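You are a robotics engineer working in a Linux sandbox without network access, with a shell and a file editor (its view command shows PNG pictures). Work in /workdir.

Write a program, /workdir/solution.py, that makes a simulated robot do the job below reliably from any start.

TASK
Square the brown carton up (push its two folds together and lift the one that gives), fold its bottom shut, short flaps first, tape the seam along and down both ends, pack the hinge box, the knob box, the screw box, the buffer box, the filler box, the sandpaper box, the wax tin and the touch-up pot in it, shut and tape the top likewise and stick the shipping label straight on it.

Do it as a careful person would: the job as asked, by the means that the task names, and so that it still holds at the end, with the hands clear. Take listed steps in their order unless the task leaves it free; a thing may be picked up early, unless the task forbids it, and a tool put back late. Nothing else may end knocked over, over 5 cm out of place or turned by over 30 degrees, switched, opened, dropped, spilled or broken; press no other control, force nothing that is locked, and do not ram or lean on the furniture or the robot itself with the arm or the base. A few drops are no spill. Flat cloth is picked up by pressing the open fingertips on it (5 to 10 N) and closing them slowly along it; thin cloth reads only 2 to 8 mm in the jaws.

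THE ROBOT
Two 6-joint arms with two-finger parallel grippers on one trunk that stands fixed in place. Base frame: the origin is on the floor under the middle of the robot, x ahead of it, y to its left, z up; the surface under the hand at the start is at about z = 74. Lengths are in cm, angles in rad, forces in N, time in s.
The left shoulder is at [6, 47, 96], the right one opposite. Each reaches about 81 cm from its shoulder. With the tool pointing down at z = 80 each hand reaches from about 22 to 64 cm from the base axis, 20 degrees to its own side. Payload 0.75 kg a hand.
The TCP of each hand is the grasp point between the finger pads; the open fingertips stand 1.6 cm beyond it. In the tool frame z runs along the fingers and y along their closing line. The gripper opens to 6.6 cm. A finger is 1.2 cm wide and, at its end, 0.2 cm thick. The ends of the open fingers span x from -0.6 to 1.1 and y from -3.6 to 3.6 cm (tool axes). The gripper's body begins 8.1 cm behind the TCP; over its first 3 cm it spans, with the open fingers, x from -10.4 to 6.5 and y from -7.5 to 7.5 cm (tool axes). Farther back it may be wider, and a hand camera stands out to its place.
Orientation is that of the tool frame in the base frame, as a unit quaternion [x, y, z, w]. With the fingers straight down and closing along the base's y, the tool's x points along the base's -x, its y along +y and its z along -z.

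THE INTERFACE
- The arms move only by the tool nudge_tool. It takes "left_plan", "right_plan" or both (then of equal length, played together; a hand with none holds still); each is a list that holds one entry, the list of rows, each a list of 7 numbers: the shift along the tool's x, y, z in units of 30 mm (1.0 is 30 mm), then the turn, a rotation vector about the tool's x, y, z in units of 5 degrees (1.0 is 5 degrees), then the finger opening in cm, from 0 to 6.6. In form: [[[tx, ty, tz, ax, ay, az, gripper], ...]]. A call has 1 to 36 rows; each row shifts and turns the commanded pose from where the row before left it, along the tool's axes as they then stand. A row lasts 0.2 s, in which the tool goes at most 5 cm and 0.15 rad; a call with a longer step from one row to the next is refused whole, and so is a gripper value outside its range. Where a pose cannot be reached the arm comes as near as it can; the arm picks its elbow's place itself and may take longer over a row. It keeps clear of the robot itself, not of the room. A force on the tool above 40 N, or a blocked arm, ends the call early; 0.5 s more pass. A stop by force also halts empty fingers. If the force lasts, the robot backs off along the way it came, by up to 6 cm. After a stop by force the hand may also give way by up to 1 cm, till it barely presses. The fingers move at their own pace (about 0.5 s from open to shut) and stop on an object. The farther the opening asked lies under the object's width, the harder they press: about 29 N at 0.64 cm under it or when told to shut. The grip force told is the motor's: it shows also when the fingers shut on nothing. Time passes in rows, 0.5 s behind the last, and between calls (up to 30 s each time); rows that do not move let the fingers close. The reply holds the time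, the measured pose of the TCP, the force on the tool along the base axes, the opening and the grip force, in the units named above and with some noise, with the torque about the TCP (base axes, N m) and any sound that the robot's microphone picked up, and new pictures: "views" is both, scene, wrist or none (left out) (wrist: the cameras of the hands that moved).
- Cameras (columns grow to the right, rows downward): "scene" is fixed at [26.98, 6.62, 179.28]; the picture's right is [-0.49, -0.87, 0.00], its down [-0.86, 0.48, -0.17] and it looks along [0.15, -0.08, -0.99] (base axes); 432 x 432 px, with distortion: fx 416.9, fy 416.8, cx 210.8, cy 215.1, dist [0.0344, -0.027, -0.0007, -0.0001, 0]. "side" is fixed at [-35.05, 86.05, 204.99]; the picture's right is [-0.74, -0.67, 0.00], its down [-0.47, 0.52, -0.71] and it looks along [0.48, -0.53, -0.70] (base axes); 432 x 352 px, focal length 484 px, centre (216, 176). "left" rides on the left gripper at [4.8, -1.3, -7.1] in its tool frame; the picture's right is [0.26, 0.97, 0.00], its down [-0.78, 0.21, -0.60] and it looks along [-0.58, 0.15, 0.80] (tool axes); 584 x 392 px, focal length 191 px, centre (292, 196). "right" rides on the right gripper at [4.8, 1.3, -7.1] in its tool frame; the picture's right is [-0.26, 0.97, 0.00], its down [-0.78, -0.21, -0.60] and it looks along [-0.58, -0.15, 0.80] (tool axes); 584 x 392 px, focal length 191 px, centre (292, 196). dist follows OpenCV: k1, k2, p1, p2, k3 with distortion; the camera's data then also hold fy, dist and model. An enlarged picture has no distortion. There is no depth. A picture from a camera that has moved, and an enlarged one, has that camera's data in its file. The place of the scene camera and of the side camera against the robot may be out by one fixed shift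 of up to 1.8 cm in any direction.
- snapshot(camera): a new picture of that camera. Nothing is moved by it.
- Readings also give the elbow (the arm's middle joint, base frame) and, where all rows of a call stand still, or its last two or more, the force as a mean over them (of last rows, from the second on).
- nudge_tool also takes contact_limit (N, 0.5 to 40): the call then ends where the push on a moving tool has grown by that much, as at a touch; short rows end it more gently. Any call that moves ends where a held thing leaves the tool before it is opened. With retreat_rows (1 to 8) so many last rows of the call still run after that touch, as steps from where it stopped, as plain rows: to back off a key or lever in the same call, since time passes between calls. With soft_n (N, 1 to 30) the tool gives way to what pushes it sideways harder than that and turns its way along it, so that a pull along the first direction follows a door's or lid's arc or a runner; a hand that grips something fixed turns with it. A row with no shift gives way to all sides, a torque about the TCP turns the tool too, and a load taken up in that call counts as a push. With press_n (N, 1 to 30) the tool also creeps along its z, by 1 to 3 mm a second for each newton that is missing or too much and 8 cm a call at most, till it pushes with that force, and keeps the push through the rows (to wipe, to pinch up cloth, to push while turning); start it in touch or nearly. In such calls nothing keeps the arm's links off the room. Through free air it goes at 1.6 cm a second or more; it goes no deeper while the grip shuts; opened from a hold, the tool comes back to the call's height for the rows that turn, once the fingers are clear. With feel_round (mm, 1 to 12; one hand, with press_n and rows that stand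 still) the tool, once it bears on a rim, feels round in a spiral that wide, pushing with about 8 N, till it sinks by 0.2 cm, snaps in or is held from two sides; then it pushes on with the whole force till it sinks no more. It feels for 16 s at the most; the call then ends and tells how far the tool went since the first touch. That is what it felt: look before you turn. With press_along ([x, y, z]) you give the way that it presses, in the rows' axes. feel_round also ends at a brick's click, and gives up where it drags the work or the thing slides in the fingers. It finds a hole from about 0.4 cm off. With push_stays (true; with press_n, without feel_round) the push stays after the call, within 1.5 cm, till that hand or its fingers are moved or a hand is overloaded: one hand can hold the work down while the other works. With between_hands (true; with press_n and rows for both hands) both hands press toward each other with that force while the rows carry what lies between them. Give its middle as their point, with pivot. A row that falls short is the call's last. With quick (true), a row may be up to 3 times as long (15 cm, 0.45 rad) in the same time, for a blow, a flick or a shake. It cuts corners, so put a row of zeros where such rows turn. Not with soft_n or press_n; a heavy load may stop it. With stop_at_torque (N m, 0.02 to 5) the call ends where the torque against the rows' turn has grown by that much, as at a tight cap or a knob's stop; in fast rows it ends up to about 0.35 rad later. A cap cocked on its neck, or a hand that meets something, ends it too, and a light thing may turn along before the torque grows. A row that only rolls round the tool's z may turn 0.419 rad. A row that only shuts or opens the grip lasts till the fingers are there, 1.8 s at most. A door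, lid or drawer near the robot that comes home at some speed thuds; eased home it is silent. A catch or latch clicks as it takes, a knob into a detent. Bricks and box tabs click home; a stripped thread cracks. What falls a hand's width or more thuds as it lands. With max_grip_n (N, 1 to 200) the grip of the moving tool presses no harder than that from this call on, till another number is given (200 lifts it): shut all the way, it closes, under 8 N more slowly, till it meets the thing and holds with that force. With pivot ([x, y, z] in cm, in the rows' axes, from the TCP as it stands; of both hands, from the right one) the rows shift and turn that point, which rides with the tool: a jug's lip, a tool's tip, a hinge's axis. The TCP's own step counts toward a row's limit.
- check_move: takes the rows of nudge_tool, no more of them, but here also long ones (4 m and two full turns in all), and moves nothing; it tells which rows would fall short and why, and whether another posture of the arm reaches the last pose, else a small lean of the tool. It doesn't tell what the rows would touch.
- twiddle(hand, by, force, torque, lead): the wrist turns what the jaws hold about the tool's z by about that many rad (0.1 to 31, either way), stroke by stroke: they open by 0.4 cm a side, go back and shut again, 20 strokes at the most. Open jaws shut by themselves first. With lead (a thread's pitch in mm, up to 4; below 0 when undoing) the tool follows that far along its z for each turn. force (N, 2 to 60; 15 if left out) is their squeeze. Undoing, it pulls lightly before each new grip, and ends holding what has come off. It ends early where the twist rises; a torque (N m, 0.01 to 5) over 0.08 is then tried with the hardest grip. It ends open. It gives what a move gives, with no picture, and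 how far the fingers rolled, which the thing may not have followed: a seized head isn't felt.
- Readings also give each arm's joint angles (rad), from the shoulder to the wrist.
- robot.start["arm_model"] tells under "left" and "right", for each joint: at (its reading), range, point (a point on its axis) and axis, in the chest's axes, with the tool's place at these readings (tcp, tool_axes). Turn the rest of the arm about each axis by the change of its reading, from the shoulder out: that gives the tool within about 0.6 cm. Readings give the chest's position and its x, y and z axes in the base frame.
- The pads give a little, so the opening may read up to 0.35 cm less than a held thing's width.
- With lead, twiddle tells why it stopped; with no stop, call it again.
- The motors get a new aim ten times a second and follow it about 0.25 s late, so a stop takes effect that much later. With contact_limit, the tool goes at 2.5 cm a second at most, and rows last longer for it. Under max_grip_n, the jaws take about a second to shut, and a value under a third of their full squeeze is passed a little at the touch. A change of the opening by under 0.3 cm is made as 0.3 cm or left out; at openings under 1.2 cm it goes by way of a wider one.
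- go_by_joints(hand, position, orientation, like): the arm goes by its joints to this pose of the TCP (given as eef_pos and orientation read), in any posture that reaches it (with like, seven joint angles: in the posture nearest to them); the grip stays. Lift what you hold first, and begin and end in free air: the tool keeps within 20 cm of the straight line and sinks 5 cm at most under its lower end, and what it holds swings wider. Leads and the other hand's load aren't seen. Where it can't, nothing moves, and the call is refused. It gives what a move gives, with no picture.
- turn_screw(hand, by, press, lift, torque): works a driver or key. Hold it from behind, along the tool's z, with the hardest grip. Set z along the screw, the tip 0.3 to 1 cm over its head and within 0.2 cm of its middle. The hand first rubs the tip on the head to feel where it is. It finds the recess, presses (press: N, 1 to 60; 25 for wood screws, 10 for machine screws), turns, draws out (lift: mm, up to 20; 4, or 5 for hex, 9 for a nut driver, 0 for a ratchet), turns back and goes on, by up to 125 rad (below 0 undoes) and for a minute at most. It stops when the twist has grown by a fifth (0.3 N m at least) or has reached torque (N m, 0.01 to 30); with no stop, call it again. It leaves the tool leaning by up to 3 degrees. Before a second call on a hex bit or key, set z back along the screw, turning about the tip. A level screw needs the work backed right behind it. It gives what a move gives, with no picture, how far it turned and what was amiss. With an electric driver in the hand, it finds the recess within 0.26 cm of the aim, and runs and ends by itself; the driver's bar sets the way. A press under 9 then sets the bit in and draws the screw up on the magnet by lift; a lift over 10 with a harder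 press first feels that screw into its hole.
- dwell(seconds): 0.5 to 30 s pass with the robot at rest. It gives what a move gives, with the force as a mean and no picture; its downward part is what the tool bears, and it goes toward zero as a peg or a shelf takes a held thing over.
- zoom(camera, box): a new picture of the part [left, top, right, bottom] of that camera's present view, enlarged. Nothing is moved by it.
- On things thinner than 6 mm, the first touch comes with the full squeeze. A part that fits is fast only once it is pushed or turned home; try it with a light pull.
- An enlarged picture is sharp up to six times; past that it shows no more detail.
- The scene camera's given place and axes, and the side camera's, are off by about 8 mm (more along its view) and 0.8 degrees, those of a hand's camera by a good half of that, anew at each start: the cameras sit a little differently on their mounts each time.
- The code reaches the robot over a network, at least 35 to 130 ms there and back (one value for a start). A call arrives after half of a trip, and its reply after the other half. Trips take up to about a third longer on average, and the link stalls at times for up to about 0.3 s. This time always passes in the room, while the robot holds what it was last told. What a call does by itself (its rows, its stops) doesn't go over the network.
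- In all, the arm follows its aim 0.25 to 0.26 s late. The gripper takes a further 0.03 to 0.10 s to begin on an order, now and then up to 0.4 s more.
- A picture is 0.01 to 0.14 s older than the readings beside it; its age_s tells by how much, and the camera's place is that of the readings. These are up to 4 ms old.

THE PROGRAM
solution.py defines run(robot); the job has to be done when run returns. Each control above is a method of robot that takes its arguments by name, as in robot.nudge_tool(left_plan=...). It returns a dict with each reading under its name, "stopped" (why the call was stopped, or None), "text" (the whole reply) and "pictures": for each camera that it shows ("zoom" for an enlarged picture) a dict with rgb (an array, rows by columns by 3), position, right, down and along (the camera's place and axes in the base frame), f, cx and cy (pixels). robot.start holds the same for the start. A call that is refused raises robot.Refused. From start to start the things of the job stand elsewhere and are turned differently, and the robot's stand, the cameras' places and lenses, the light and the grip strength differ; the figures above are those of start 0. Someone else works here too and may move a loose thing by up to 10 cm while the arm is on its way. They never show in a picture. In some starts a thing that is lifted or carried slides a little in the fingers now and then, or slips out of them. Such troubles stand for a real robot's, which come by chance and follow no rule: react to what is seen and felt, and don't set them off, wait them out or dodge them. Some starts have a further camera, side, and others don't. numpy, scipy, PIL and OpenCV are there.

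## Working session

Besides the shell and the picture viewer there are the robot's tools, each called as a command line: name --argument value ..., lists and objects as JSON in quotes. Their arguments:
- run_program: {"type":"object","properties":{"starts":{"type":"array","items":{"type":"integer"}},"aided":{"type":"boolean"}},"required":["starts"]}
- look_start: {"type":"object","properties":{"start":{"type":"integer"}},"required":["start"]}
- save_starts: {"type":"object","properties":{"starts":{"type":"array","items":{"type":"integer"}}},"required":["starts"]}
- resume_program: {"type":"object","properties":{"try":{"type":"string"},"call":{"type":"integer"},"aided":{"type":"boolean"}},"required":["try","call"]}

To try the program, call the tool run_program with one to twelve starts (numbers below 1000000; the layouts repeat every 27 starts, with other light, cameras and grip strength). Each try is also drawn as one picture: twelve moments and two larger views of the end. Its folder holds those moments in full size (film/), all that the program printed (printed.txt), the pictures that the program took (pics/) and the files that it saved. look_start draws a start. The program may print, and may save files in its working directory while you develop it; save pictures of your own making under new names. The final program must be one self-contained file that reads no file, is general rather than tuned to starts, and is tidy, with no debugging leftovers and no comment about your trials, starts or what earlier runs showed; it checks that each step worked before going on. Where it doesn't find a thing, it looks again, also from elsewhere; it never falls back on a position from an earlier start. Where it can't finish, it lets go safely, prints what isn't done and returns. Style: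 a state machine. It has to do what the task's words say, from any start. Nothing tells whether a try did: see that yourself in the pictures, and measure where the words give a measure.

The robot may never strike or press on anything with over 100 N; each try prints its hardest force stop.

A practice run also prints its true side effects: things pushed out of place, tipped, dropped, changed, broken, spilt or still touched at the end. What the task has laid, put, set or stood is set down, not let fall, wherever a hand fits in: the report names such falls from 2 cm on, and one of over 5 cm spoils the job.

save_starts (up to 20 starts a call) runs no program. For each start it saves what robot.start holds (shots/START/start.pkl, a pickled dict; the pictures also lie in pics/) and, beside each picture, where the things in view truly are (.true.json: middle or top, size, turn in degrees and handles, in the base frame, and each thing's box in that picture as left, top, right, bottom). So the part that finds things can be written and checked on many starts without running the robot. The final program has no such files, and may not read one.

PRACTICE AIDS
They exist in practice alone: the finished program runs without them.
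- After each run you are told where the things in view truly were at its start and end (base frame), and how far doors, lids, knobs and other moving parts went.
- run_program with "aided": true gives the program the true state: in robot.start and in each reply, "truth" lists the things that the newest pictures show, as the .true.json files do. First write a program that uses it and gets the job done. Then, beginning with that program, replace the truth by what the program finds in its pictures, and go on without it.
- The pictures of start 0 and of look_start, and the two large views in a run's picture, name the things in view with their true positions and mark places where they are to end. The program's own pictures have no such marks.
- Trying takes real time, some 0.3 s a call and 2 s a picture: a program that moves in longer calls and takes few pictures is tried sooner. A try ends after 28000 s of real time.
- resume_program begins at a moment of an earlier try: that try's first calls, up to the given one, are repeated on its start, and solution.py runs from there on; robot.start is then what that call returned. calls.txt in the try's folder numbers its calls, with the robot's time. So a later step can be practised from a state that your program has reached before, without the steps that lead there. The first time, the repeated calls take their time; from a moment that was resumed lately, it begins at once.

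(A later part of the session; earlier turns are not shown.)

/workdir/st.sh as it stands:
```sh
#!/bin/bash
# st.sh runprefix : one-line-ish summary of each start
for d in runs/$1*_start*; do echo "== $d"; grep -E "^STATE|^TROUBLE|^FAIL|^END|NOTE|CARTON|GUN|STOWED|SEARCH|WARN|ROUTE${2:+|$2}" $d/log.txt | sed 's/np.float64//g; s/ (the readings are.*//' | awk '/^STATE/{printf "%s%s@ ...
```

run_program --starts '[29,38,31,47,33,43,44,34]' --aided true

```text
start 29: the program ran to its end; ended at 1386 s after 760 calls; force stops 1, the hardest at 40 N; side effects: none; picture: runs/088_start29/film.png
truly, at the start (base frame, cm): brown carton middle [41.0, -3.5, 74.2], turned -90.0 degrees; hinge box middle [37.1, 13.9, 75.8], turned -92.0 degrees; brown carton inside top [36.5, -3.5, 82.8], turned -90.0 degrees; knob box middle [27.5, 25.7, 76.0], turned 158.0 degrees; screw box middle [65.2, 21.4, 75.4], turned -83.0 degrees; buffer box middle [35.7, 29.5, 75.1], turned -169.0 degrees; filler box middle [52.3, 16.1, 75.1], turned -78.0 degrees; sandpaper box middle [47.8, 30.5, 75.2], turned -45.0 degrees; wax tin middle [61.5, -5.5, 75.3], turned -15.0 degrees; touch-up pot middle [36.5, 22.1, 76.0], turned -11.0 degrees; shipping label middle [65.5, -28.0, 81.5], turned -90.0 degrees; end rail middle [39.0, 42.5, 84.3], turned -90.0 degrees; middle rail middle [45.5, 42.5, 84.3], turned -90.0 degrees; end rail middle [52.0, 42.5, 84.3], turned -90.0 degrees; pin hinge middle [30.5, 39.7, 76.0], turned -90.0 degrees; rail rack middle [45.5, 42.5, 75.4], turned -90.0 degrees
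truly, at the end (base frame, cm): brown carton middle [41.8, -1.0, 79.2], turned -36.0 degrees; hinge box middle [39.0, -5.0, 76.1], turned 145.0 degrees; brown carton inside top [36.7, -8.0, 74.8], turned -36.0 degrees; knob box middle [32.2, -10.0, 76.6], turned -38.0 degrees; screw box middle [38.6, -5.1, 79.3], turned -35.0 degrees; buffer box middle [27.8, -6.6, 75.8], turned -37.0 degrees; filler box middle [45.2, -8.8, 75.8], turned -39.0 degrees; sandpaper box middle [32.6, -1.0, 76.0], turned -36.0 degrees; wax tin middle [41.5, -15.4, 76.0], turned -79.0 degrees; touch-up pot middle [36.7, -12.4, 76.6], turned 64.0 degrees; shipping label middle [38.2, -4.8, 84.5], turned -125.0 degrees; end rail middle [39.0, 42.5, 84.3], turned -90.0 degrees; middle rail middle [45.5, 42.5, 84.3], turned -90.0 degrees; brown carton back top flap middle [34.2, -11.6, 84.3], turned to 90.1 degrees (shut 90.0, open 0.0); pin hinge middle [30.5, 39.7, 76.0], turned -90.0 degrees; brown carton back wall middle [31.7, -15.1, 79.2], turned to 90.7 degrees (shut 90.0, open 0.0)
truly, parts that move: brown carton back bottom flap turns from 90 (shut) to 0 (open) degrees: 0 at the start, -2.4 to 90.7 on the way, 90 at the end; brown carton back wall turns from 90 (shut) to 0 (open) degrees: 178 at the start, 45 to 178 on the way, 90.7 at the end; brown carton front bottom flap turns from 90 (shut) to 0 (open) degrees: 0 at the start, -1.3 to 90.7 on the way, 90 at the end; brown carton left bottom flap turns from 90 (shut) to 0 (open) degrees: 0 at the start, -1 to 172 on the way, 89.7 at the end; brown carton left wall turns from 90 (shut) to 0 (open) degrees: 2 at the start, 2 to 110.6 on the way, 89.3 at the end; brown carton right wall turns from 90 (shut) to 0 (open) degrees: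 2 at the start, 2 to 135 on the way, 89.3 at the end; brown carton back top flap turns from 90 (shut) to 0 (open) degrees: 0 at the start, 0 to 90.3 on the way, 90.1 at the end; brown carton left top flap turns from 90 (shut) to 0 (open) degrees: 0 at the start, -2 to 141 on the way, 90 at the end

start 38: the program ran to its end; ended at 311 s after 149 calls; force stops 1, the hardest at 40 N; side effects: none; picture: runs/088_start38/film.png
truly, at the start (base frame, cm): brown carton middle [42.6, 4.7, 74.2], turned -88.0 degrees; hinge box middle [26.6, 24.3, 75.8], turned -88.0 degrees; brown carton inside top [38.2, 4.5, 82.8], turned -88.0 degrees; knob box middle [33.9, 36.0, 76.0], turned 8.0 degrees; screw box middle [62.1, 8.3, 75.4], turned -28.0 degrees; buffer box middle [55.3, 30.8, 75.1], turned 7.0 degrees; filler box middle [62.3, 19.4, 75.1], turned 105.0 degrees; sandpaper box middle [44.9, 36.7, 75.2], turned 89.0 degrees; wax tin middle [36.8, 26.5, 75.3], turned -178.0 degrees; touch-up pot middle [48.7, 23.1, 76.0], turned -41.0 degrees; shipping label middle [63.1, -15.3, 81.5], turned -116.0 degrees; middle rail middle [45.5, 52.5, 84.3], turned -90.0 degrees; end rail middle [39.0, 52.5, 84.3], turned -90.0 degrees; end rail middle [52.0, 52.5, 84.3], turned -90.0 degrees; brown carton front bottom flap middle [33.3, 4.4, 74.2], turned to 0.0 degrees (shut 90.0, open 0.0); brown carton left bottom flap middle [33.5, 7.9, 74.9], turned to 0.0 degrees (shut 90.0, open 0.0)
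truly, at the end (base frame, cm): brown carton middle [38.8, 20.2, 74.2], turned -96.0 degrees; hinge box middle [54.4, 40.3, 75.8], turned 172.0 degrees; brown carton inside top [34.4, 20.6, 82.8], turned -96.0 degrees; knob box middle [33.1, 38.8, 76.0], turned 48.0 degrees; screw box middle [62.1, 8.3, 75.4], turned -28.0 degrees; buffer box middle [64.1, 38.7, 75.1], turned 19.0 degrees; filler box middle [62.3, 19.4, 75.1], turned 105.0 degrees; sandpaper box middle [62.5, 29.9, 75.2], turned 5.0 degrees; wax tin middle [38.0, 36.7, 76.4], turned -144.0 degrees; touch-up pot middle [50.5, 35.1, 76.0], turned -50.0 degrees; shipping label middle [63.1, -15.3, 81.5], turned -116.0 degrees; end rail middle [39.0, 52.5, 84.3], turned -90.0 degrees; brown carton left bottom flap middle [30.3, 25.0, 77.1], turned to 0.0 degrees (shut 90.0, open 0.0); brown carton left wall middle [39.2, 24.1, 77.1], turned to 17.5 degrees (shut 90.0, open 0.0); middle rail middle [45.5, 52.5, 84.3], turned -90.0 degrees; pin hinge middle [30.5, 49.7, 76.0], turned -90.0 degrees
truly, parts that move: brown carton front bottom flap turns from 90 (shut) to 0 (open) degrees: 0 at the start, 0 to 0.1 on the way, 0.1 at the end; brown carton left bottom flap turns from 90 (shut) to 0 (open) degrees: 0 at the start, 0 to 0 on the way, 0 at the end; brown carton back bottom flap turns from 90 (shut) to 0 (open) degrees: 0 at the start, 0 to 0.1 on the way, 0.1 at the end; brown carton right bottom flap turns from 90 (shut) to 0 (open) degrees: -0 at the start, -0 to -0 on the way, 0 at the end; brown carton back wall turns from 90 (shut) to 0 (open) degrees: 178 at the start, 88.9 to 178 on the way, 162.5 at the end; brown carton right wall turns from 90 (shut) to 0 (open) degrees: 2 at the start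, 2 to 109.1 on the way, 17.5 at the end; brown carton left top flap turns from 90 (shut) to 0 (open) degrees: 0 at the start, 0 to 0.2 on the way, 0.2 at the end; brown carton front top flap turns from 90 (shut) to 0 (open) degrees: 0 at the start, 0 to 0.7 on the way, 0.7 at the end

start 31: the program ran to its end; ended at 431 s after 190 calls; force stops 0; side effects: none; picture: runs/088_start31/film.png
truly, at the start (base frame, cm): brown carton middle [35.8, -15.6, 74.2], turned -90.0 degrees; hinge box middle [34.7, 16.6, 75.8], turned 121.0 degrees; brown carton inside top [31.3, -15.6, 82.8], turned -90.0 degrees; knob box middle [33.5, 3.8, 76.0], turned -55.0 degrees; screw box middle [57.4, -5.9, 75.4], turned -35.0 degrees; buffer box middle [39.5, 24.7, 75.1], turned -2.0 degrees; filler box middle [57.6, -20.7, 75.1], turned 94.0 degrees; sandpaper box middle [48.0, 22.0, 75.2], turned 88.0 degrees; wax tin middle [46.1, 8.0, 75.3], turned -178.0 degrees; touch-up pot middle [54.6, 13.8, 76.0], turned -63.0 degrees; shipping label middle [70.9, -40.3, 81.5], turned -99.0 degrees; brown carton left wall middle [35.8, -12.1, 74.9], turned to 2.0 degrees (shut 90.0, open 0.0); brown carton back wall middle [35.8, -32.6, 75.2], turned to 178.0 degrees (shut 90.0, open 0.0); brown carton front top flap middle [45.2, -15.6, 74.2], turned to 0.0 degrees (shut 90.0, open 0.0); brown carton left top flap middle [44.8, -12.1, 74.9], turned to 0.0 degrees (shut 90.0, open 0.0); brown carton front bottom flap middle [26.4, -15.6, 74.2], turned to 0.0 degrees (shut 90.0, open 0.0)
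truly, at the end (base frame, cm): brown carton middle [43.1, -20.1, 74.2], turned -78.0 degrees; hinge box middle [60.4, 43.1, 75.8], turned 177.0 degrees; brown carton inside top [38.8, -21.0, 82.8], turned -78.0 degrees; knob box middle [57.2, 22.4, 76.0], turned -118.0 degrees; screw box middle [58.1, -5.8, 75.4], turned -38.0 degrees; buffer box middle [39.5, 24.7, 75.1], turned -2.0 degrees; filler box middle [62.7, -29.6, 75.1], turned 144.0 degrees; sandpaper box middle [48.0, 22.0, 75.2], turned 88.0 degrees; wax tin middle [46.1, 8.1, 75.3], turned -177.0 degrees; touch-up pot middle [54.6, 13.8, 76.0], turned -63.0 degrees; shipping label middle [70.9, -40.3, 81.5], turned -99.0 degrees; end rail middle [39.0, 32.5, 84.3], turned -90.0 degrees; middle rail middle [45.5, 32.5, 84.3], turned -90.0 degrees; brown carton back bottom flap middle [37.2, -37.6, 80.5], turned to 0.0 degrees (shut 90.0, open 0.0); pin hinge middle [30.5, 29.7, 76.0], turned -90.0 degrees; end rail middle [52.0, 32.5, 84.3], turned -90.0 degrees
truly, parts that move: brown carton left wall turns from 90 (shut) to 0 (open) degrees: 2 at the start, 2 to 115.7 on the way, 20.6 at the end; brown carton back wall turns from 90 (shut) to 0 (open) degrees: 178 at the start, 88.8 to 178 on the way, 159.4 at the end; brown carton front top flap turns from 90 (shut) to 0 (open) degrees: 0 at the start, 0 to 0.8 on the way, 0.6 at the end; brown carton left top flap turns from 90 (shut) to 0 (open) degrees: 0 at the start, 0 to 0.2 on the way, 0.2 at the end; brown carton front bottom flap turns from 90 (shut) to 0 (open) degrees: 0 at the start, 0 to 0.9 on the way, 0.7 at the end; brown carton left bottom flap turns from 90 (shut) to 0 (open) degrees: 0 at the start, 0 to 0 on the way, 0 at the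 end; brown carton right wall turns from 90 (shut) to 0 (open) degrees: 2 at the start, 2 to 115.7 on the way, 20.6 at the end; brown carton back top flap turns from 90 (shut) to 0 (open) degrees: 0 at the start, -0.5 to 0 on the way, -0.5 at the end

start 47: the program ran to its end; ended at 312 s after 162 calls; force stops 1, the hardest at 46 N; side effects: kit carton front bottom is still touched; picture: runs/088_start47/film.png
truly, at the start (base frame, cm): brown carton middle [50.9, -4.2, 74.2], turned -92.0 degrees; hinge box middle [36.2, 17.1, 75.8], turned -97.0 degrees; brown carton inside top [46.4, -4.0, 82.8], turned -92.0 degrees; knob box middle [29.5, 28.4, 76.0], turned 119.0 degrees; screw box middle [45.9, 24.8, 75.4], turned -104.0 degrees; buffer box middle [29.4, 2.6, 75.1], turned -45.0 degrees; filler box middle [45.3, 12.4, 75.1], turned 8.0 degrees; sandpaper box middle [53.2, 28.4, 75.2], turned -94.0 degrees; wax tin middle [63.0, 23.6, 75.3], turned -58.0 degrees; touch-up pot middle [55.3, 17.7, 76.0], turned 18.0 degrees; shipping label middle [72.2, -26.4, 81.5], turned -120.0 degrees; brown carton front bottom flap middle [41.5, -3.9, 74.2], turned to 0.0 degrees (shut 90.0, open 0.0); brown carton left bottom flap middle [42.0, -0.4, 74.9], turned to 0.0 degrees (shut 90.0, open 0.0); end rail middle [39.0, 42.5, 84.3], turned -90.0 degrees; middle rail middle [45.5, 42.5, 84.3], turned -90.0 degrees; brown carton back bottom flap middle [40.9, -20.8, 75.2], turned to 0.0 degrees (shut 90.0, open 0.0)
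truly, at the end (base frame, cm): brown carton middle [26.5, 11.4, 79.8], turned -76.0 degrees; hinge box middle [64.7, 43.2, 75.8], turned 176.0 degrees; brown carton inside top [25.7, 10.2, 89.4], turned -76.0 degrees; knob box middle [29.5, 28.4, 76.0], turned 119.0 degrees; screw box middle [45.9, 24.8, 75.4], turned -104.0 degrees; buffer box middle [39.2, 29.6, 75.1], turned 152.0 degrees; filler box middle [61.9, 35.7, 75.1], turned 170.0 degrees; sandpaper box middle [53.2, 28.4, 75.2], turned -94.0 degrees; wax tin middle [63.0, 23.6, 75.3], turned -58.0 degrees; touch-up pot middle [55.3, 17.7, 76.0], turned 18.0 degrees; shipping label middle [72.2, -26.4, 81.5], turned -120.0 degrees; end rail middle [39.0, 42.5, 84.3], turned -90.0 degrees; brown carton left wall middle [27.0, 15.7, 84.1], turned to 26.6 degrees (shut 90.0, open 0.0); brown carton left bottom flap middle [18.9, 13.3, 87.3], turned to -0.2 degrees (shut 90.0, open 0.0); middle rail middle [45.5, 42.5, 84.3], turned -90.0 degrees; brown carton left top flap middle [35.1, 18.1, 81.0], turned to -0.9 degrees (shut 90.0, open 0.0)
truly, parts that move: brown carton front bottom flap turns from 90 (shut) to 0 (open) degrees: 0 at the start, 0 to 1.7 on the way, 1.6 at the end; brown carton left bottom flap turns from 90 (shut) to 0 (open) degrees: 0 at the start, -0.2 to 0 on the way, -0.2 at the end; brown carton back bottom flap turns from 90 (shut) to 0 (open) degrees: 0 at the start, 0 to 0 on the way, 0 at the end; brown carton right bottom flap turns from 90 (shut) to 0 (open) degrees: -0 at the start, -0 to 1.2 on the way, 1 at the end; brown carton right wall turns from 90 (shut) to 0 (open) degrees: 2 at the start, 2 to 114.8 on the way, 26.6 at the end; brown carton back top flap turns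 from 90 (shut) to 0 (open) degrees: 0 at the start, -0.1 to 0 on the way, -0.1 at the end; brown carton back wall turns from 90 (shut) to 0 (open) degrees: 178 at the start, 87.9 to 178 on the way, 153.4 at the end; brown carton left wall turns from 90 (shut) to 0 (open) degrees: 2 at the start, 2 to 114.9 on the way, 26.6 at the end

start 33: the program ran to its end; ended at 611 s after 281 calls; force stops 0; side effects: none; picture: runs/088_start33/film.png
truly, at the start (base frame, cm): brown carton middle [46.0, 1.5, 74.2], turned -90.0 degrees; hinge box middle [34.3, 21.9, 75.8], turned -177.0 degrees; brown carton inside top [41.5, 1.5, 82.8], turned -90.0 degrees; knob box middle [33.3, 35.2, 76.0], turned 141.0 degrees; screw box middle [52.7, 19.1, 75.4], turned -60.0 degrees; buffer box middle [43.7, 30.4, 75.1], turned 155.0 degrees; filler box middle [63.8, 11.6, 75.1], turned -111.0 degrees; sandpaper box middle [53.5, 37.5, 75.2], turned 166.0 degrees; wax tin middle [42.2, 18.2, 75.3], turned 173.0 degrees; touch-up pot middle [68.2, 30.5, 76.0], turned 52.0 degrees; shipping label middle [70.5, -23.0, 81.5], turned -90.0 degrees; end rail middle [44.0, 47.5, 84.3], turned -90.0 degrees; middle rail middle [50.5, 47.5, 84.3], turned -90.0 degrees; pin hinge middle [35.5, 44.7, 76.0], turned -90.0 degrees; end rail middle [57.0, 47.5, 84.3], turned -90.0 degrees; brown carton back bottom flap middle [36.6, -15.5, 75.2], turned to 0.0 degrees (shut 90.0, open 0.0)
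truly, at the end (base frame, cm): brown carton middle [44.5, 22.4, 87.6], turned -82.0 degrees; hinge box middle [65.0, 38.6, 75.8], turned 171.0 degrees; knob box middle [33.3, 35.2, 76.0], turned 141.0 degrees; screw box middle [52.7, 19.2, 75.4], turned -60.0 degrees; buffer box middle [46.3, 31.1, 75.1], turned 150.0 degrees; filler box middle [63.8, 11.6, 75.1], turned -111.0 degrees; sandpaper box middle [53.5, 37.5, 75.2], turned 166.0 degrees; wax tin middle [55.4, 28.4, 75.3], turned 32.0 degrees; touch-up pot middle [68.2, 30.5, 76.0], turned 52.0 degrees; shipping label middle [70.5, -23.0, 81.5], turned -90.0 degrees; brown carton left top flap middle [36.5, 28.4, 96.6], turned to 0.1 degrees (shut 90.0, open 0.0); brown carton front top flap middle [44.4, 22.4, 97.0], turned to 0.4 degrees (shut 90.0, open 0.0); brown carton left wall middle [36.5, 28.4, 87.6], turned to 52.9 degrees (shut 90.0, open 0.0); brown carton back top flap middle [32.1, 10.4, 97.0], turned to 1.5 degrees (shut 90.0, open 0.0); brown carton back wall middle [32.0, 10.3, 87.6], turned to 127.1 degrees (shut 90.0, open 0.0); brown carton left bottom flap middle [36.4, 28.4, 78.6], turned to -1.1 degrees (shut 90.0, open 0.0)
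truly, parts that move: brown carton back bottom flap turns from 90 (shut) to 0 (open) degrees: 0 at the start, -18.9 to 0.1 on the way, -5.1 at the end; brown carton right bottom flap turns from 90 (shut) to 0 (open) degrees: -0 at the start, -1.8 to 0.8 on the way, -1.3 at the end; brown carton left bottom flap turns from 90 (shut) to 0 (open) degrees: 0 at the start, -1.1 to 0.1 on the way, -1.1 at the end; brown carton back wall turns from 90 (shut) to 0 (open) degrees: 178 at the start, 83.6 to 178 on the way, 127.1 at the end; brown carton right wall turns from 90 (shut) to 0 (open) degrees: 2 at the start, 2 to 107.8 on the way, 52.9 at the end; brown carton back top flap turns from 90 (shut) to 0 (open) degrees: 0 at the start, 0 to 1.5 on the way, 1.5 at the end; brown carton left top flap turns from 90 (shut) to 0 (open) degrees: 0 at the start, -0.2 to 0.1 on the way, 0.1 at the end; brown carton left wall turns from 90 (shut) to 0 (open) degrees: 2 at the start, 2 to 107.8 on the way, 52.9 at the end

start 43: the program ran to its end; ended at 418 s after 191 calls; force stops 0; side effects: none; picture: runs/088_start43/film.png
truly, at the start (base frame, cm): brown carton middle [41.0, 6.5, 74.2], turned -90.0 degrees; hinge box middle [37.0, 22.6, 75.8], turned 178.0 degrees; brown carton inside top [36.5, 6.5, 82.8], turned -90.0 degrees; knob box middle [37.1, 32.0, 76.0], turned 6.0 degrees; screw box middle [62.1, 19.1, 75.4], turned -79.0 degrees; buffer box middle [48.1, 25.7, 75.1], turned -146.0 degrees; filler box middle [59.9, 10.2, 75.1], turned 68.0 degrees; sandpaper box middle [44.3, 43.3, 75.2], turned -147.0 degrees; wax tin middle [61.0, 30.0, 75.3], turned -62.0 degrees; touch-up pot middle [58.3, 44.8, 76.0], turned 82.0 degrees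; shipping label middle [65.5, -18.0, 81.5], turned -90.0 degrees; end rail middle [39.0, 52.5, 84.3], turned -90.0 degrees; middle rail middle [45.5, 52.5, 84.3], turned -90.0 degrees; end rail middle [52.0, 52.5, 84.3], turned -90.0 degrees; brown carton back bottom flap middle [31.6, -10.5, 75.2], turned to 0.0 degrees (shut 90.0, open 0.0); brown carton right bottom flap middle [32.0, -14.0, 74.5], turned to -0.0 degrees (shut 90.0, open 0.0)
truly, at the end (base frame, cm): brown carton middle [44.7, -10.5, 74.2], turned -84.0 degrees; hinge box middle [50.6, 36.1, 75.8], turned 167.0 degrees; brown carton inside top [40.2, -10.9, 82.8], turned -84.0 degrees; knob box middle [35.7, 37.7, 76.0], turned -17.0 degrees; screw box middle [62.1, 19.1, 75.4], turned -79.0 degrees; buffer box middle [48.1, 25.7, 75.1], turned -146.0 degrees; filler box middle [60.0, 10.3, 75.1], turned 68.0 degrees; sandpaper box middle [44.3, 43.3, 75.2], turned -147.0 degrees; wax tin middle [61.0, 30.0, 75.3], turned -62.0 degrees; touch-up pot middle [58.3, 44.8, 76.0], turned 82.0 degrees; shipping label middle [65.5, -18.0, 81.5], turned -90.0 degrees; brown carton back bottom flap middle [36.9, -26.5, 82.2], turned to 0.0 degrees (shut 90.0, open 0.0); brown carton right bottom flap middle [37.7, -30.9, 78.1], turned to 0.9 degrees (shut 90.0, open 0.0); brown carton back wall middle [46.2, -25.6, 82.2], turned to 153.3 degrees (shut 90.0, open 0.0); end rail middle [39.0, 52.5, 84.3], turned -90.0 degrees; middle rail middle [45.5, 52.5, 84.3], turned -90.0 degrees
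truly, parts that move: brown carton back bottom flap turns from 90 (shut) to 0 (open) degrees: 0 at the start, 0 to 0 on the way, 0 at the end; brown carton right bottom flap turns from 90 (shut) to 0 (open) degrees: -0 at the start, -0 to 1.1 on the way, 0.9 at the end; brown carton left bottom flap turns from 90 (shut) to 0 (open) degrees: 0 at the start, -0.5 to 0 on the way, -0.5 at the end; brown carton front bottom flap turns from 90 (shut) to 0 (open) degrees: 0 at the start, 0 to 1.4 on the way, 1.1 at the end; brown carton left wall turns from 90 (shut) to 0 (open) degrees: 2 at the start, 2 to 109.1 on the way, 26.7 at the end; brown carton back wall turns from 90 (shut) to 0 (open) degrees: 178 at the start, 89.8 to 178 on the way, 153.3 at the end; brown carton left top flap turns from 90 (shut) to 0 (open) degrees: 0 at the start, -0.7 to 0 on the way, -0.6 at the end; brown carton front top flap turns from 90 (shut) to 0 (open) degrees: 0 at the start, 0 to 1.2 on the way, 0.8 at the end

start 44: the program ran to its end; ended at 1819 s after 1211 calls; force stops 2, the hardest at 43 N; side effects: none; picture: runs/088_start44/film.png
truly, at the start (base frame, cm): brown carton middle [38.6, -13.6, 74.2], turned -91.0 degrees; hinge box middle [41.4, 4.9, 75.8], turned 141.0 degrees; brown carton inside top [34.2, -13.5, 82.8], turned -91.0 degrees; knob box middle [34.0, 20.0, 76.0], turned 112.0 degrees; screw box middle [59.9, 10.5, 75.4], turned 141.0 degrees; buffer box middle [63.6, -7.7, 75.1], turned -90.0 degrees; filler box middle [58.9, -24.7, 75.1], turned -16.0 degrees; sandpaper box middle [42.6, 22.3, 75.2], turned 98.0 degrees; wax tin middle [51.0, 4.1, 75.3], turned -122.0 degrees; touch-up pot middle [32.3, 5.7, 76.0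], turned -158.0 degrees; shipping label middle [75.3, -38.0, 81.5], turned -70.0 degrees; end rail middle [39.0, 32.5, 84.3], turned -90.0 degrees; middle rail middle [45.5, 32.5, 84.3], turned -90.0 degrees; pin hinge middle [30.5, 29.7, 76.0], turned -90.0 degrees; brown carton left bottom flap middle [29.7, -9.9, 74.9], turned to 0.0 degrees (shut 90.0, open 0.0); brown carton front bottom flap middle [29.3, -13.4, 74.2], turned to 0.0 degrees (shut 90.0, open 0.0)
truly, at the end (base frame, cm): brown carton middle [32.7, -18.1, 87.6], turned -35.0 degrees; hinge box middle [53.5, 21.1, 75.8], turned 152.0 degrees; brown carton inside top [37.7, -11.0, 92.1], turned -35.0 degrees; knob box middle [60.3, 43.6, 76.0], turned 86.0 degrees; screw box middle [59.9, 10.5, 75.4], turned 141.0 degrees; buffer box middle [63.6, -7.7, 75.1], turned -90.0 degrees; filler box middle [58.9, -24.7, 75.1], turned -16.0 degrees; sandpaper box middle [42.6, 22.3, 75.2], turned 98.0 degrees; wax tin middle [51.0, 4.1, 75.3], turned -122.0 degrees; touch-up pot middle [44.2, 13.7, 76.0], turned 160.0 degrees; shipping label middle [75.3, -38.0, 81.5], turned -70.0 degrees; brown carton front bottom flap middle [35.2, -14.6, 92.8], turned to 89.4 degrees (shut 90.0, open 0.0); end rail middle [39.0, 32.5, 84.3], turned -90.0 degrees; brown carton right bottom flap middle [44.6, -15.6, 91.3], turned to 104.3 degrees (shut 90.0, open 0.0); middle rail middle [45.5, 32.5, 84.3], turned -90.0 degrees; brown carton left bottom flap middle [31.3, -6.7, 91.3], turned to 103.7 degrees (shut 90.0, open 0.0)
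truly, parts that move: brown carton left bottom flap turns from 90 (shut) to 0 (open) degrees: 0 at the start, 0 to 172 on the way, 103.7 at the end; brown carton front bottom flap turns from 90 (shut) to 0 (open) degrees: 0 at the start, -4.9 to 90.6 on the way, 89.4 at the end; brown carton left wall turns from 90 (shut) to 0 (open) degrees: 2 at the start, 2 to 116.1 on the way, 87.7 at the end; brown carton right wall turns from 90 (shut) to 0 (open) degrees: 2 at the start, 2 to 135 on the way, 87.7 at the end; brown carton back wall turns from 90 (shut) to 0 (open) degrees: 178 at the start, 45 to 178 on the way, 92.3 at the end; brown carton back top flap turns from 90 (shut) to 0 (open) degrees: 0 at the start, 0 to 0.1 on the way, 0.1 at the end; brown carton right top flap turns from 90 (shut) to 0 (open) degrees: -0 at the start, -0 to -0 on the way, -0 at the end; brown carton left top flap turns from 90 (shut) to 0 (open) degrees: 0 at the start, 0 to 0 on the way, 0 at the end

start 34: the program ran to its end; ended at 305 s after 147 calls; force stops 1, the hardest at 40 N; side effects: none; picture: runs/088_start34/film.png
truly, at the start (base frame, cm): brown carton middle [42.2, 0.3, 74.2], turned -74.0 degrees; hinge box middle [41.8, 24.3, 75.8], turned -117.0 degrees; brown carton inside top [38.0, -0.9, 82.8], turned -74.0 degrees; knob box middle [33.5, 30.2, 76.0], turned -86.0 degrees; screw box middle [66.4, 22.1, 75.4], turned -13.0 degrees; buffer box middle [65.8, 11.8, 75.1], turned 99.0 degrees; filler box middle [61.5, 36.7, 75.1], turned -67.0 degrees; sandpaper box middle [33.3, 37.8, 75.2], turned 0.0 degrees; wax tin middle [55.0, 18.7, 75.3], turned 57.0 degrees; touch-up pot middle [53.1, 27.0, 76.0], turned 51.0 degrees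; shipping label middle [72.2, -22.4, 81.5], turned -75.0 degrees; brown carton front bottom flap middle [33.2, -2.3, 74.2], turned to 0.0 degrees (shut 90.0, open 0.0); brown carton left bottom flap middle [32.6, 1.2, 74.9], turned to 0.0 degrees (shut 90.0, open 0.0); end rail middle [44.0, 47.5, 84.3], turned -90.0 degrees; brown carton back bottom flap middle [37.9, -18.6, 75.2], turned to 0.0 degrees (shut 90.0, open 0.0); brown carton left wall middle [41.3, 3.7, 74.9], turned to 2.0 degrees (shut 90.0, open 0.0)
truly, at the end (base frame, cm): brown carton middle [40.4, 3.4, 74.2], turned -96.0 degrees; hinge box middle [48.8, 20.0, 76.4], turned -142.0 degrees; brown carton inside top [35.9, 3.9, 82.8], turned -96.0 degrees; knob box middle [33.5, 30.2, 76.0], turned -86.0 degrees; screw box middle [66.4, 22.1, 75.4], turned -13.0 degrees; buffer box middle [65.8, 11.8, 75.1], turned 99.0 degrees; filler box middle [61.5, 36.7, 75.1], turned -67.0 degrees; sandpaper box middle [33.3, 37.8, 75.2], turned 0.0 degrees; wax tin middle [55.0, 18.7, 75.3], turned 58.0 degrees; touch-up pot middle [53.1, 27.0, 76.0], turned 51.0 degrees; shipping label middle [72.2, -22.4, 81.5], turned -75.0 degrees; end rail middle [44.0, 47.5, 84.3], turned -90.0 degrees; pin hinge middle [35.5, 44.7, 76.0], turned -90.0 degrees; middle rail middle [50.5, 47.5, 84.3], turned -90.0 degrees; brown carton back bottom flap middle [29.3, -11.6, 80.0], turned to 0.0 degrees (shut 90.0, open 0.0); brown carton right bottom flap middle [29.2, -15.6, 77.0], turned to 0.9 degrees (shut 90.0, open 0.0)
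truly, parts that move: brown carton front bottom flap turns from 90 (shut) to 0 (open) degrees: 0 at the start, 0 to 0.7 on the way, 0.6 at the end; brown carton left bottom flap turns from 90 (shut) to 0 (open) degrees: 0 at the start, 0 to 0.2 on the way, 0.2 at the end; brown carton back bottom flap turns from 90 (shut) to 0 (open) degrees: 0 at the start, 0 to 0 on the way, 0 at the end; brown carton left wall turns from 90 (shut) to 0 (open) degrees: 2 at the start, 2 to 108.2 on the way, 18.6 at the end; brown carton right bottom flap turns from 90 (shut) to 0 (open) degrees: -0 at the start, -0 to 1.2 on the way, 0.9 at the end; brown carton back wall turns from 90 (shut) to 0 (open) degrees: 178 at the start, 143.2 to 178 on the way, 161.4 at the end; brown carton right wall turns from 90 (shut) to 0 (open) degrees: 2 at the start, 2 to 108.2 on the way, 18.6 at the end; brown carton right top flap turns from 90 (shut) to 0 (open) degrees: -0 at the start, -0 to 1.1 on the way, 0.9 at the end
```

```bash
cd /workdir; awk 'NR%5==1' /tmp/mon.txt | cut -c1-150; for k in 29 44; do echo; ./st.sh 088 "" 170 | awk "/^== .*start$k/{f=1;print;next} /^==/{f=0} f" | grep -v "SEARCH" | head -60; done
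```

```text
21:21:03 0.20 290 0 29/0.4/python3.13 14/0.2/process_api 5/0.0/bash 3/0.0/ps 3/0.0/awk 3/0.0/sleep 
21:26:03 0.56 1295 8 164/6.0/python3.13 164/5.4/python3.13 164/6.3/python3.13 163/5.6/python3.13 162/6.0/python3.13 162/5.5/python3.13 
21:31:03 0.51 1295 8 164/4.1/python3.13 164/4.7/python3.13 164/6.2/python3.13 163/3.7/python3.13 162/4.1/python3.13 162/4.5/python3.13 
21:36:03 0.04 721 8 163/2.9/python3.13 162/3.1/python3.13 162/3.6/python3.13 29/0.4/python3.13 18/0.2/process_api 16/0.1/python3.13 
21:41:03 0.03 604 8 163/2.1/python3.13 162/2.3/python3.13 29/0.4/python3.13 17/0.2/process_api 16/0.1/python3.13 15/0.1/python3.13 
21:46:04 0.08 589 8 163/1.8/python3.13 162/1.8/python3.13 29/0.4/python3.13 16/0.2/process_api 16/0.1/python3.13 15/0.1/python3.13 
21:51:04 0.00 590 8 163/1.5/python3.13 163/1.7/python3.13 29/0.4/python3.13 16/0.2/process_api 16/0.1/python3.13 15/0.1/python3.13 
21:56:04 0.00 589 8 163/1.3/python3.13 163/1.9/python3.13 29/0.4/python3.13 16/0.2/process_api 16/0.1/python3.13 15/0.1/python3.13 
22:01:04 0.00 585 8 163/1.2/python3.13 163/1.7/python3.13 29/0.4/python3.13 16/0.2/process_api 16/0.1/python3.13 15/0.1/python3.13 
22:06:04 0.00 583 8 163/1.1/python3.13 163/1.6/python3.13 29/0.4/python3.13 16/0.2/process_api 16/0.1/python3.13 15/0.1/python3.13 
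22:11:04 0.00 468 8 163/1.0/python3.13 29/0.4/python3.13 16/0.1/python3.13 15/0.2/process_api 5/0.0/bash 4/0.0/sh 
22:16:04 0.08 460 8 163/1.0/python3.13 29/0.4/python3.13 16/0.1/python3.13 15/0.2/process_api 5/0.0/bash 4/0.0/sh 

== runs/088_start29
survey@0 clear@8
  NOTE 28 put_down:1877 stopped in row 5 (left hand): the force on the tool passed its limit at 40 N
TROUBLE clear 28 stopped in row 5 (left hand): the force on the tool passed its limit at 40 N
recover@29
TROUBLE recover 35 the hinge box slipped out [2324, 2317]
recover@36
clear@76 clear@91 open_up@91 assess@113
  CARTON assess lying 4 m0.62 [37.6 -15.7 1.9] err [0.8 -1. -0.2] yaw -1 tilt 0 wall [79.7]/81 flaps [-0.0, 0.0, 0.9, 0.2] / [0. 0. 0. 0.] 0.3s
  CARTON assess lying 8 m0.75 [37.2 -15.9 3.3] err [0.3 -0.5 -0.2] yaw 0 tilt 0 wall [79.7]/79 flaps [-0.0, 0.0, None, 0.2] / [0. 0. 0. 0.] 3.5s
stand@129
  ROUTE left room 0.3 at 8/9 robot's stand 0.0s
  CARTON stand bottom up 4 m0.86 [35.3 -7.2 47.6] err [-0.2 -0.1 -0. ] yaw -0 tilt 90 wall [81.2]/82 flaps [-0.0, -1.0, 0.5, -1.0] / [-4. 1. 1. -1.] 0.1s
fold_short@147
  CARTON fold_short bottom up 4 m0.89 [34.8 -9. 53. ] err [0.1 -0.3 -0. ] yaw 0 tilt 90 wall [87.6]/88 flaps [112.5, 112.2, -1.3, -1.4] / [109. 110. -2. -3.] 0.3s
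fold_long@165
  CARTON fold_long bottom up 4 m0.83 [35.3 -8.4 54.1] err [0.2 -0.4 -0. ] yaw 0 tilt 90 wall [87.6]/88 flaps [109.0, 108.9, 50.6, 53.4] / [88. 88. 52. 54.] 0.1s
fetch_gun@179 tape@188
  GUN m0.86 2 [0.13 -0.07 0.17] 1.5 roller err [-0.15 -0.46 -0.09] nominal err [-0.82 -0.4 -0.21]
return_gun@289 check_seam@296
  CARTON check_seam bottom up 4 m0.90 [35.7 -8.4 52.2] err [0. -0.1 -0. ] yaw -1 tilt 90 wall [87.6]/88 flaps [108.6, 107.8, 90.5, 90.7] / [90. 90. 88. 88.] 0.1s
fetch_gun@304 tape@313
  GUN m0.86 2 [0.38 -0.11 0.54] 3.4 roller err [-0.41 -0.46 -0.03] nominal err [-2.06 -0.38 -0.4 ]
return_gun@423 check_seam@430
  CARTON check_seam bottom up 4 m0.90 [35.7 -8.6 52.6] err [0. -0.3 -0. ] yaw -0 tilt 90 wall [87.6]/90 flaps [108.2, 106.3, 90.3, 90.7] / [90. 90. 88. 88.] 0.1s
turn_over@438
  CARTON turn_over upright 4 m0.88 [33. -1.1 3.9] err [-0.4 -0.5 -0. ] yaw 1 tilt 90 wall [87.7]/90 flaps [0.5, 0.2, 0.5, 1.1] / [2. -1. 2. -3.] 0.1s
pack@466
  STOWED filler box [4.1 -7.2 0.6] true (array([4. , -7.1, 2.6]), (2.0), 9)
pack@481
  STOWED sandpaper box [3.76 7.49 0.6 ] true (array([3.5, 7.7, 2.3]), (-1.0), 4)
pack@495
  STOWED buffer box [-3.22 7.98 0.6 ] true (array([-3.4, 8.2, 2. ]), (0.0), 2)
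pack@506
  STOWED wax tin [-3.5 -8.6 0.6] true (array([-3. , -8.3, 2.4]), (-46.0), 5)
pack@525
  STOWED hinge box [4.29 0.22 0.6 ] true (array([4.3, 0.4, 2.2]), (1.0), 0)
pack@541
  STOWED knob box [-3.36 2.47 0.6 ] true (array([-3.5, 2.7, 2.7]), (-2.0), 7)
pack@556
  STOWED touch-up pot [-3.51 -2.42 0.6 ] true (array([-3.4, -2.3, 2.9]), (-77.0), 3)
pack@569 pack@575
  STOWED screw box [4.06 0.29 4.2 ] true (array([4. , 0.7, 5.4]), (1.0), 0)
pack@591
  CARTON pack upright 4 m0.75 [33.1 -1.1 3.9] err [-0.3 -0.5 -0. ] yaw 1 tilt 90 wall [87.7]/90 flaps [0.8, 0.1, 0.5, 1.5] / [2. 0. 2. -2.] 0.1s
fold_short@599
  CARTON fold_short upright 4 m0.81 [36.3 -8.5 55.2] err [0.2 -0.5 -0. ] yaw 0 tilt 90 wall [87.8]/90 flaps [85.0, 85.8, 0.2, 0.2] / [89. 83. 0. -1.] 0.3s
fold_long@617
  CARTON fold_long upright 4 m0.89 [36.6 -8.1 54.1] err [0.1 -0.4 -0. ] yaw 0 tilt 90 wall [89.2]/90 flaps [88.0, 88.0, 53.1, 53.0] / [88. 88. 54. 54.] 0.1s
fetch_gun@631 tape@641
  GUN m0.89 2 [0.23 0.38 0.59] 3.4 roller err [-0.22 -0.15 0.01] nominal err [-1.93 -0.54 -0.15]
  NOTE 658 lay:1715 heard: snap, rip
  NOTE 699 lay:1715 heard: snap, rip
return_gun@703 check_seam@710
  CARTON check_seam upright 4 m0.94 [36.6 -8.2 53.4] err [-0.1 -0.3 -0. ] yaw -1 tilt 90 wall [89.3]/90 flaps [None, 90.0, 90.1, 90.3] / [90. 90. 84. 86.] 0.1s
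take_label@718 lay_label@730 press_label@740 finish@757
END done 760 t 1386 []

== runs/088_start44
survey@0 clear@8 clear@54 open_up@54
  NOTE 62 open_up:1900 stopped in row 6 (right hand): the force on the tool passed its limit at 42 N
TROUBLE open_up 62 stopped in row 6 (right hand): the force on the tool passed its limit at 42 N
recover@63 clear@71 open_up@71
  NOTE 79 open_up:1900 stopped in row 6 (right hand): the force on the tool passed its limit at 43 N
TROUBLE open_up 79 stopped in row 6 (right hand): the force on the tool passed its limit at 43 N
recover@80 clear@88 open_up@88 assess@111
  CARTON assess lying 4 m0.75 [32.2 -7.9 1. ] err [0.6 -0.4 -0.2] yaw 1 tilt 0 wall [91.7]/93 flaps [-0.0, 0.0, None, 0.2] / [0. 0. 0. 0.] 0.2s
stand@119
  ROUTE left room 0.6 at 8/9 robot's stand 0.0s
  CARTON stand bottom up 4 m0.82 [35. -8.1 45.4] err [0.6 0.1 -0. ] yaw -1 tilt 90 wall [84.7]/88 flaps [-0.0, 0.0, -4.9, -0.5] / [-5. 1. -6. 1.] 0.2s
fold_short@136
  CARTON fold_short bottom up 4 m0.86 [35.8 -9.6 54.5] err [0.5 -0.4 -0. ] yaw -0 tilt 90 wall [87.6]/89 flaps [112.5, 112.2, -4.9, -0.5] / [108. 110. -3. -6.] 0.3s
fold_long@154
  CARTON fold_long bottom up 4 m0.78 [36.4 -9. 54.5] err [0.7 -0.1 -0. ] yaw 0 tilt 90 wall [87.8]/88 flaps [104.5, 104.5, 53.4, 53.3] / [88. 88. 54. 54.] 0.1s
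fetch_gun@168 tape@179
  GUN m0.86 2 [0.3 0.53 0. ] 0.0 roller err [0.25 -0.05 0.11] nominal err [0.25 -0.6 -0.14]
return_gun@336 check_seam@343
  CARTON check_seam bottom up 4 m0.84 [36.9 -9. 56.4] err [0.6 0.1 -0. ] yaw -1 tilt 90 wall [87.7]/90 flaps [104.5, 104.4, 89.8, 90.6] / [90. 90. 86. 85.] 0.2s
fetch_gun@351 tape@359
  GUN m0.87 2 [0.2 0.38 0.1 ] 0.0 roller err [0.02 -0.24 0.18] nominal err [-0.08 -0.63 0.02]
return_gun@520
  ROUTE left room 0.6 at 0/11 other arm 0.0s
check_seam@527
  CARTON check_seam bottom up 4 m0.84 [36.9 -9.2 54.9] err [0.6 0.1 -0. ] yaw -1 tilt 90 wall [87.7]/91 flaps [None, 104.2, 89.6, 90.6] / [90. 90. 89. 85.] 0.2s
fetch_gun@535 tape@544
  GUN m0.87 2 [0.1 0.26 0.1 ] 0.0 roller err [0.17 -0.25 0.11] nominal err [0.07 -0.52 0.04]
return_gun@647 check_seam@654
  CARTON check_seam bottom up 4 m0.86 [37.4 -9.9 54.9] err [0.6 0.1 -0. ] yaw -1 tilt 90 wall [87.7]/90 flaps [None, 104.1, 89.6, 90.6] / [90. 90. 88. 86.] 0.1s
fetch_gun@662 tape@672
  GUN m0.88 2 [0.15 0.19 -0.14] 1.7 roller err [0.19 -0.25 0.17] nominal err [0.9 -0.45 -0.01]
return_gun@874 check_seam@881
  CARTON check_seam bottom up 4 m0.84 [37.9 -10.1 54.9] err [0.5 0.1 -0. ] yaw -1 tilt 90 wall [87.7]/90 flaps [None, 103.9, 89.4, 90.6] / [90. 90. 85. 84.] 0.1s
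fetch_gun@889 tape@897
  GUN m0.88 2 [0.24 0.34 0.14] 0.6 roller err [-0.04 -0.1 0.14] nominal err [0.01 -0.45 -0.08]
return_gun@1003 check_seam@1010
  CARTON check_seam bottom up 4 m0.88 [38.2 -10.6 54.9] err [0.7 0.2 -0. ] yaw -0 tilt 90 wall [87.7]/90 flaps [None, 103.9, 89.4, 90.6] / [90. 90. 90. 88.] 0.1s
fetch_gun@1018 tape@1028
  GUN m0.89 2 [0.28 0.15 -0.06] 0.9 roller err [0.08 -0.33 0.21] nominal err [0.45 -0.51 -0.08]
return_gun@1192 check_seam@1199
  CARTON check_seam bottom up 4 m0.88 [38.6 -11.1 53.8] err [0.6 0.1 -0. ] yaw -1 tilt 90 wall [87.7]/89 flaps [None, 103.7, 89.4, 90.6] / [90. 90. 88. 86.] 0.1s
give_up@1207
END done 1211 t 1819 ['taping the bottom', 'turning the carton over', 'packing', 'shutting the top', 'taping the top', 'labelling']
```

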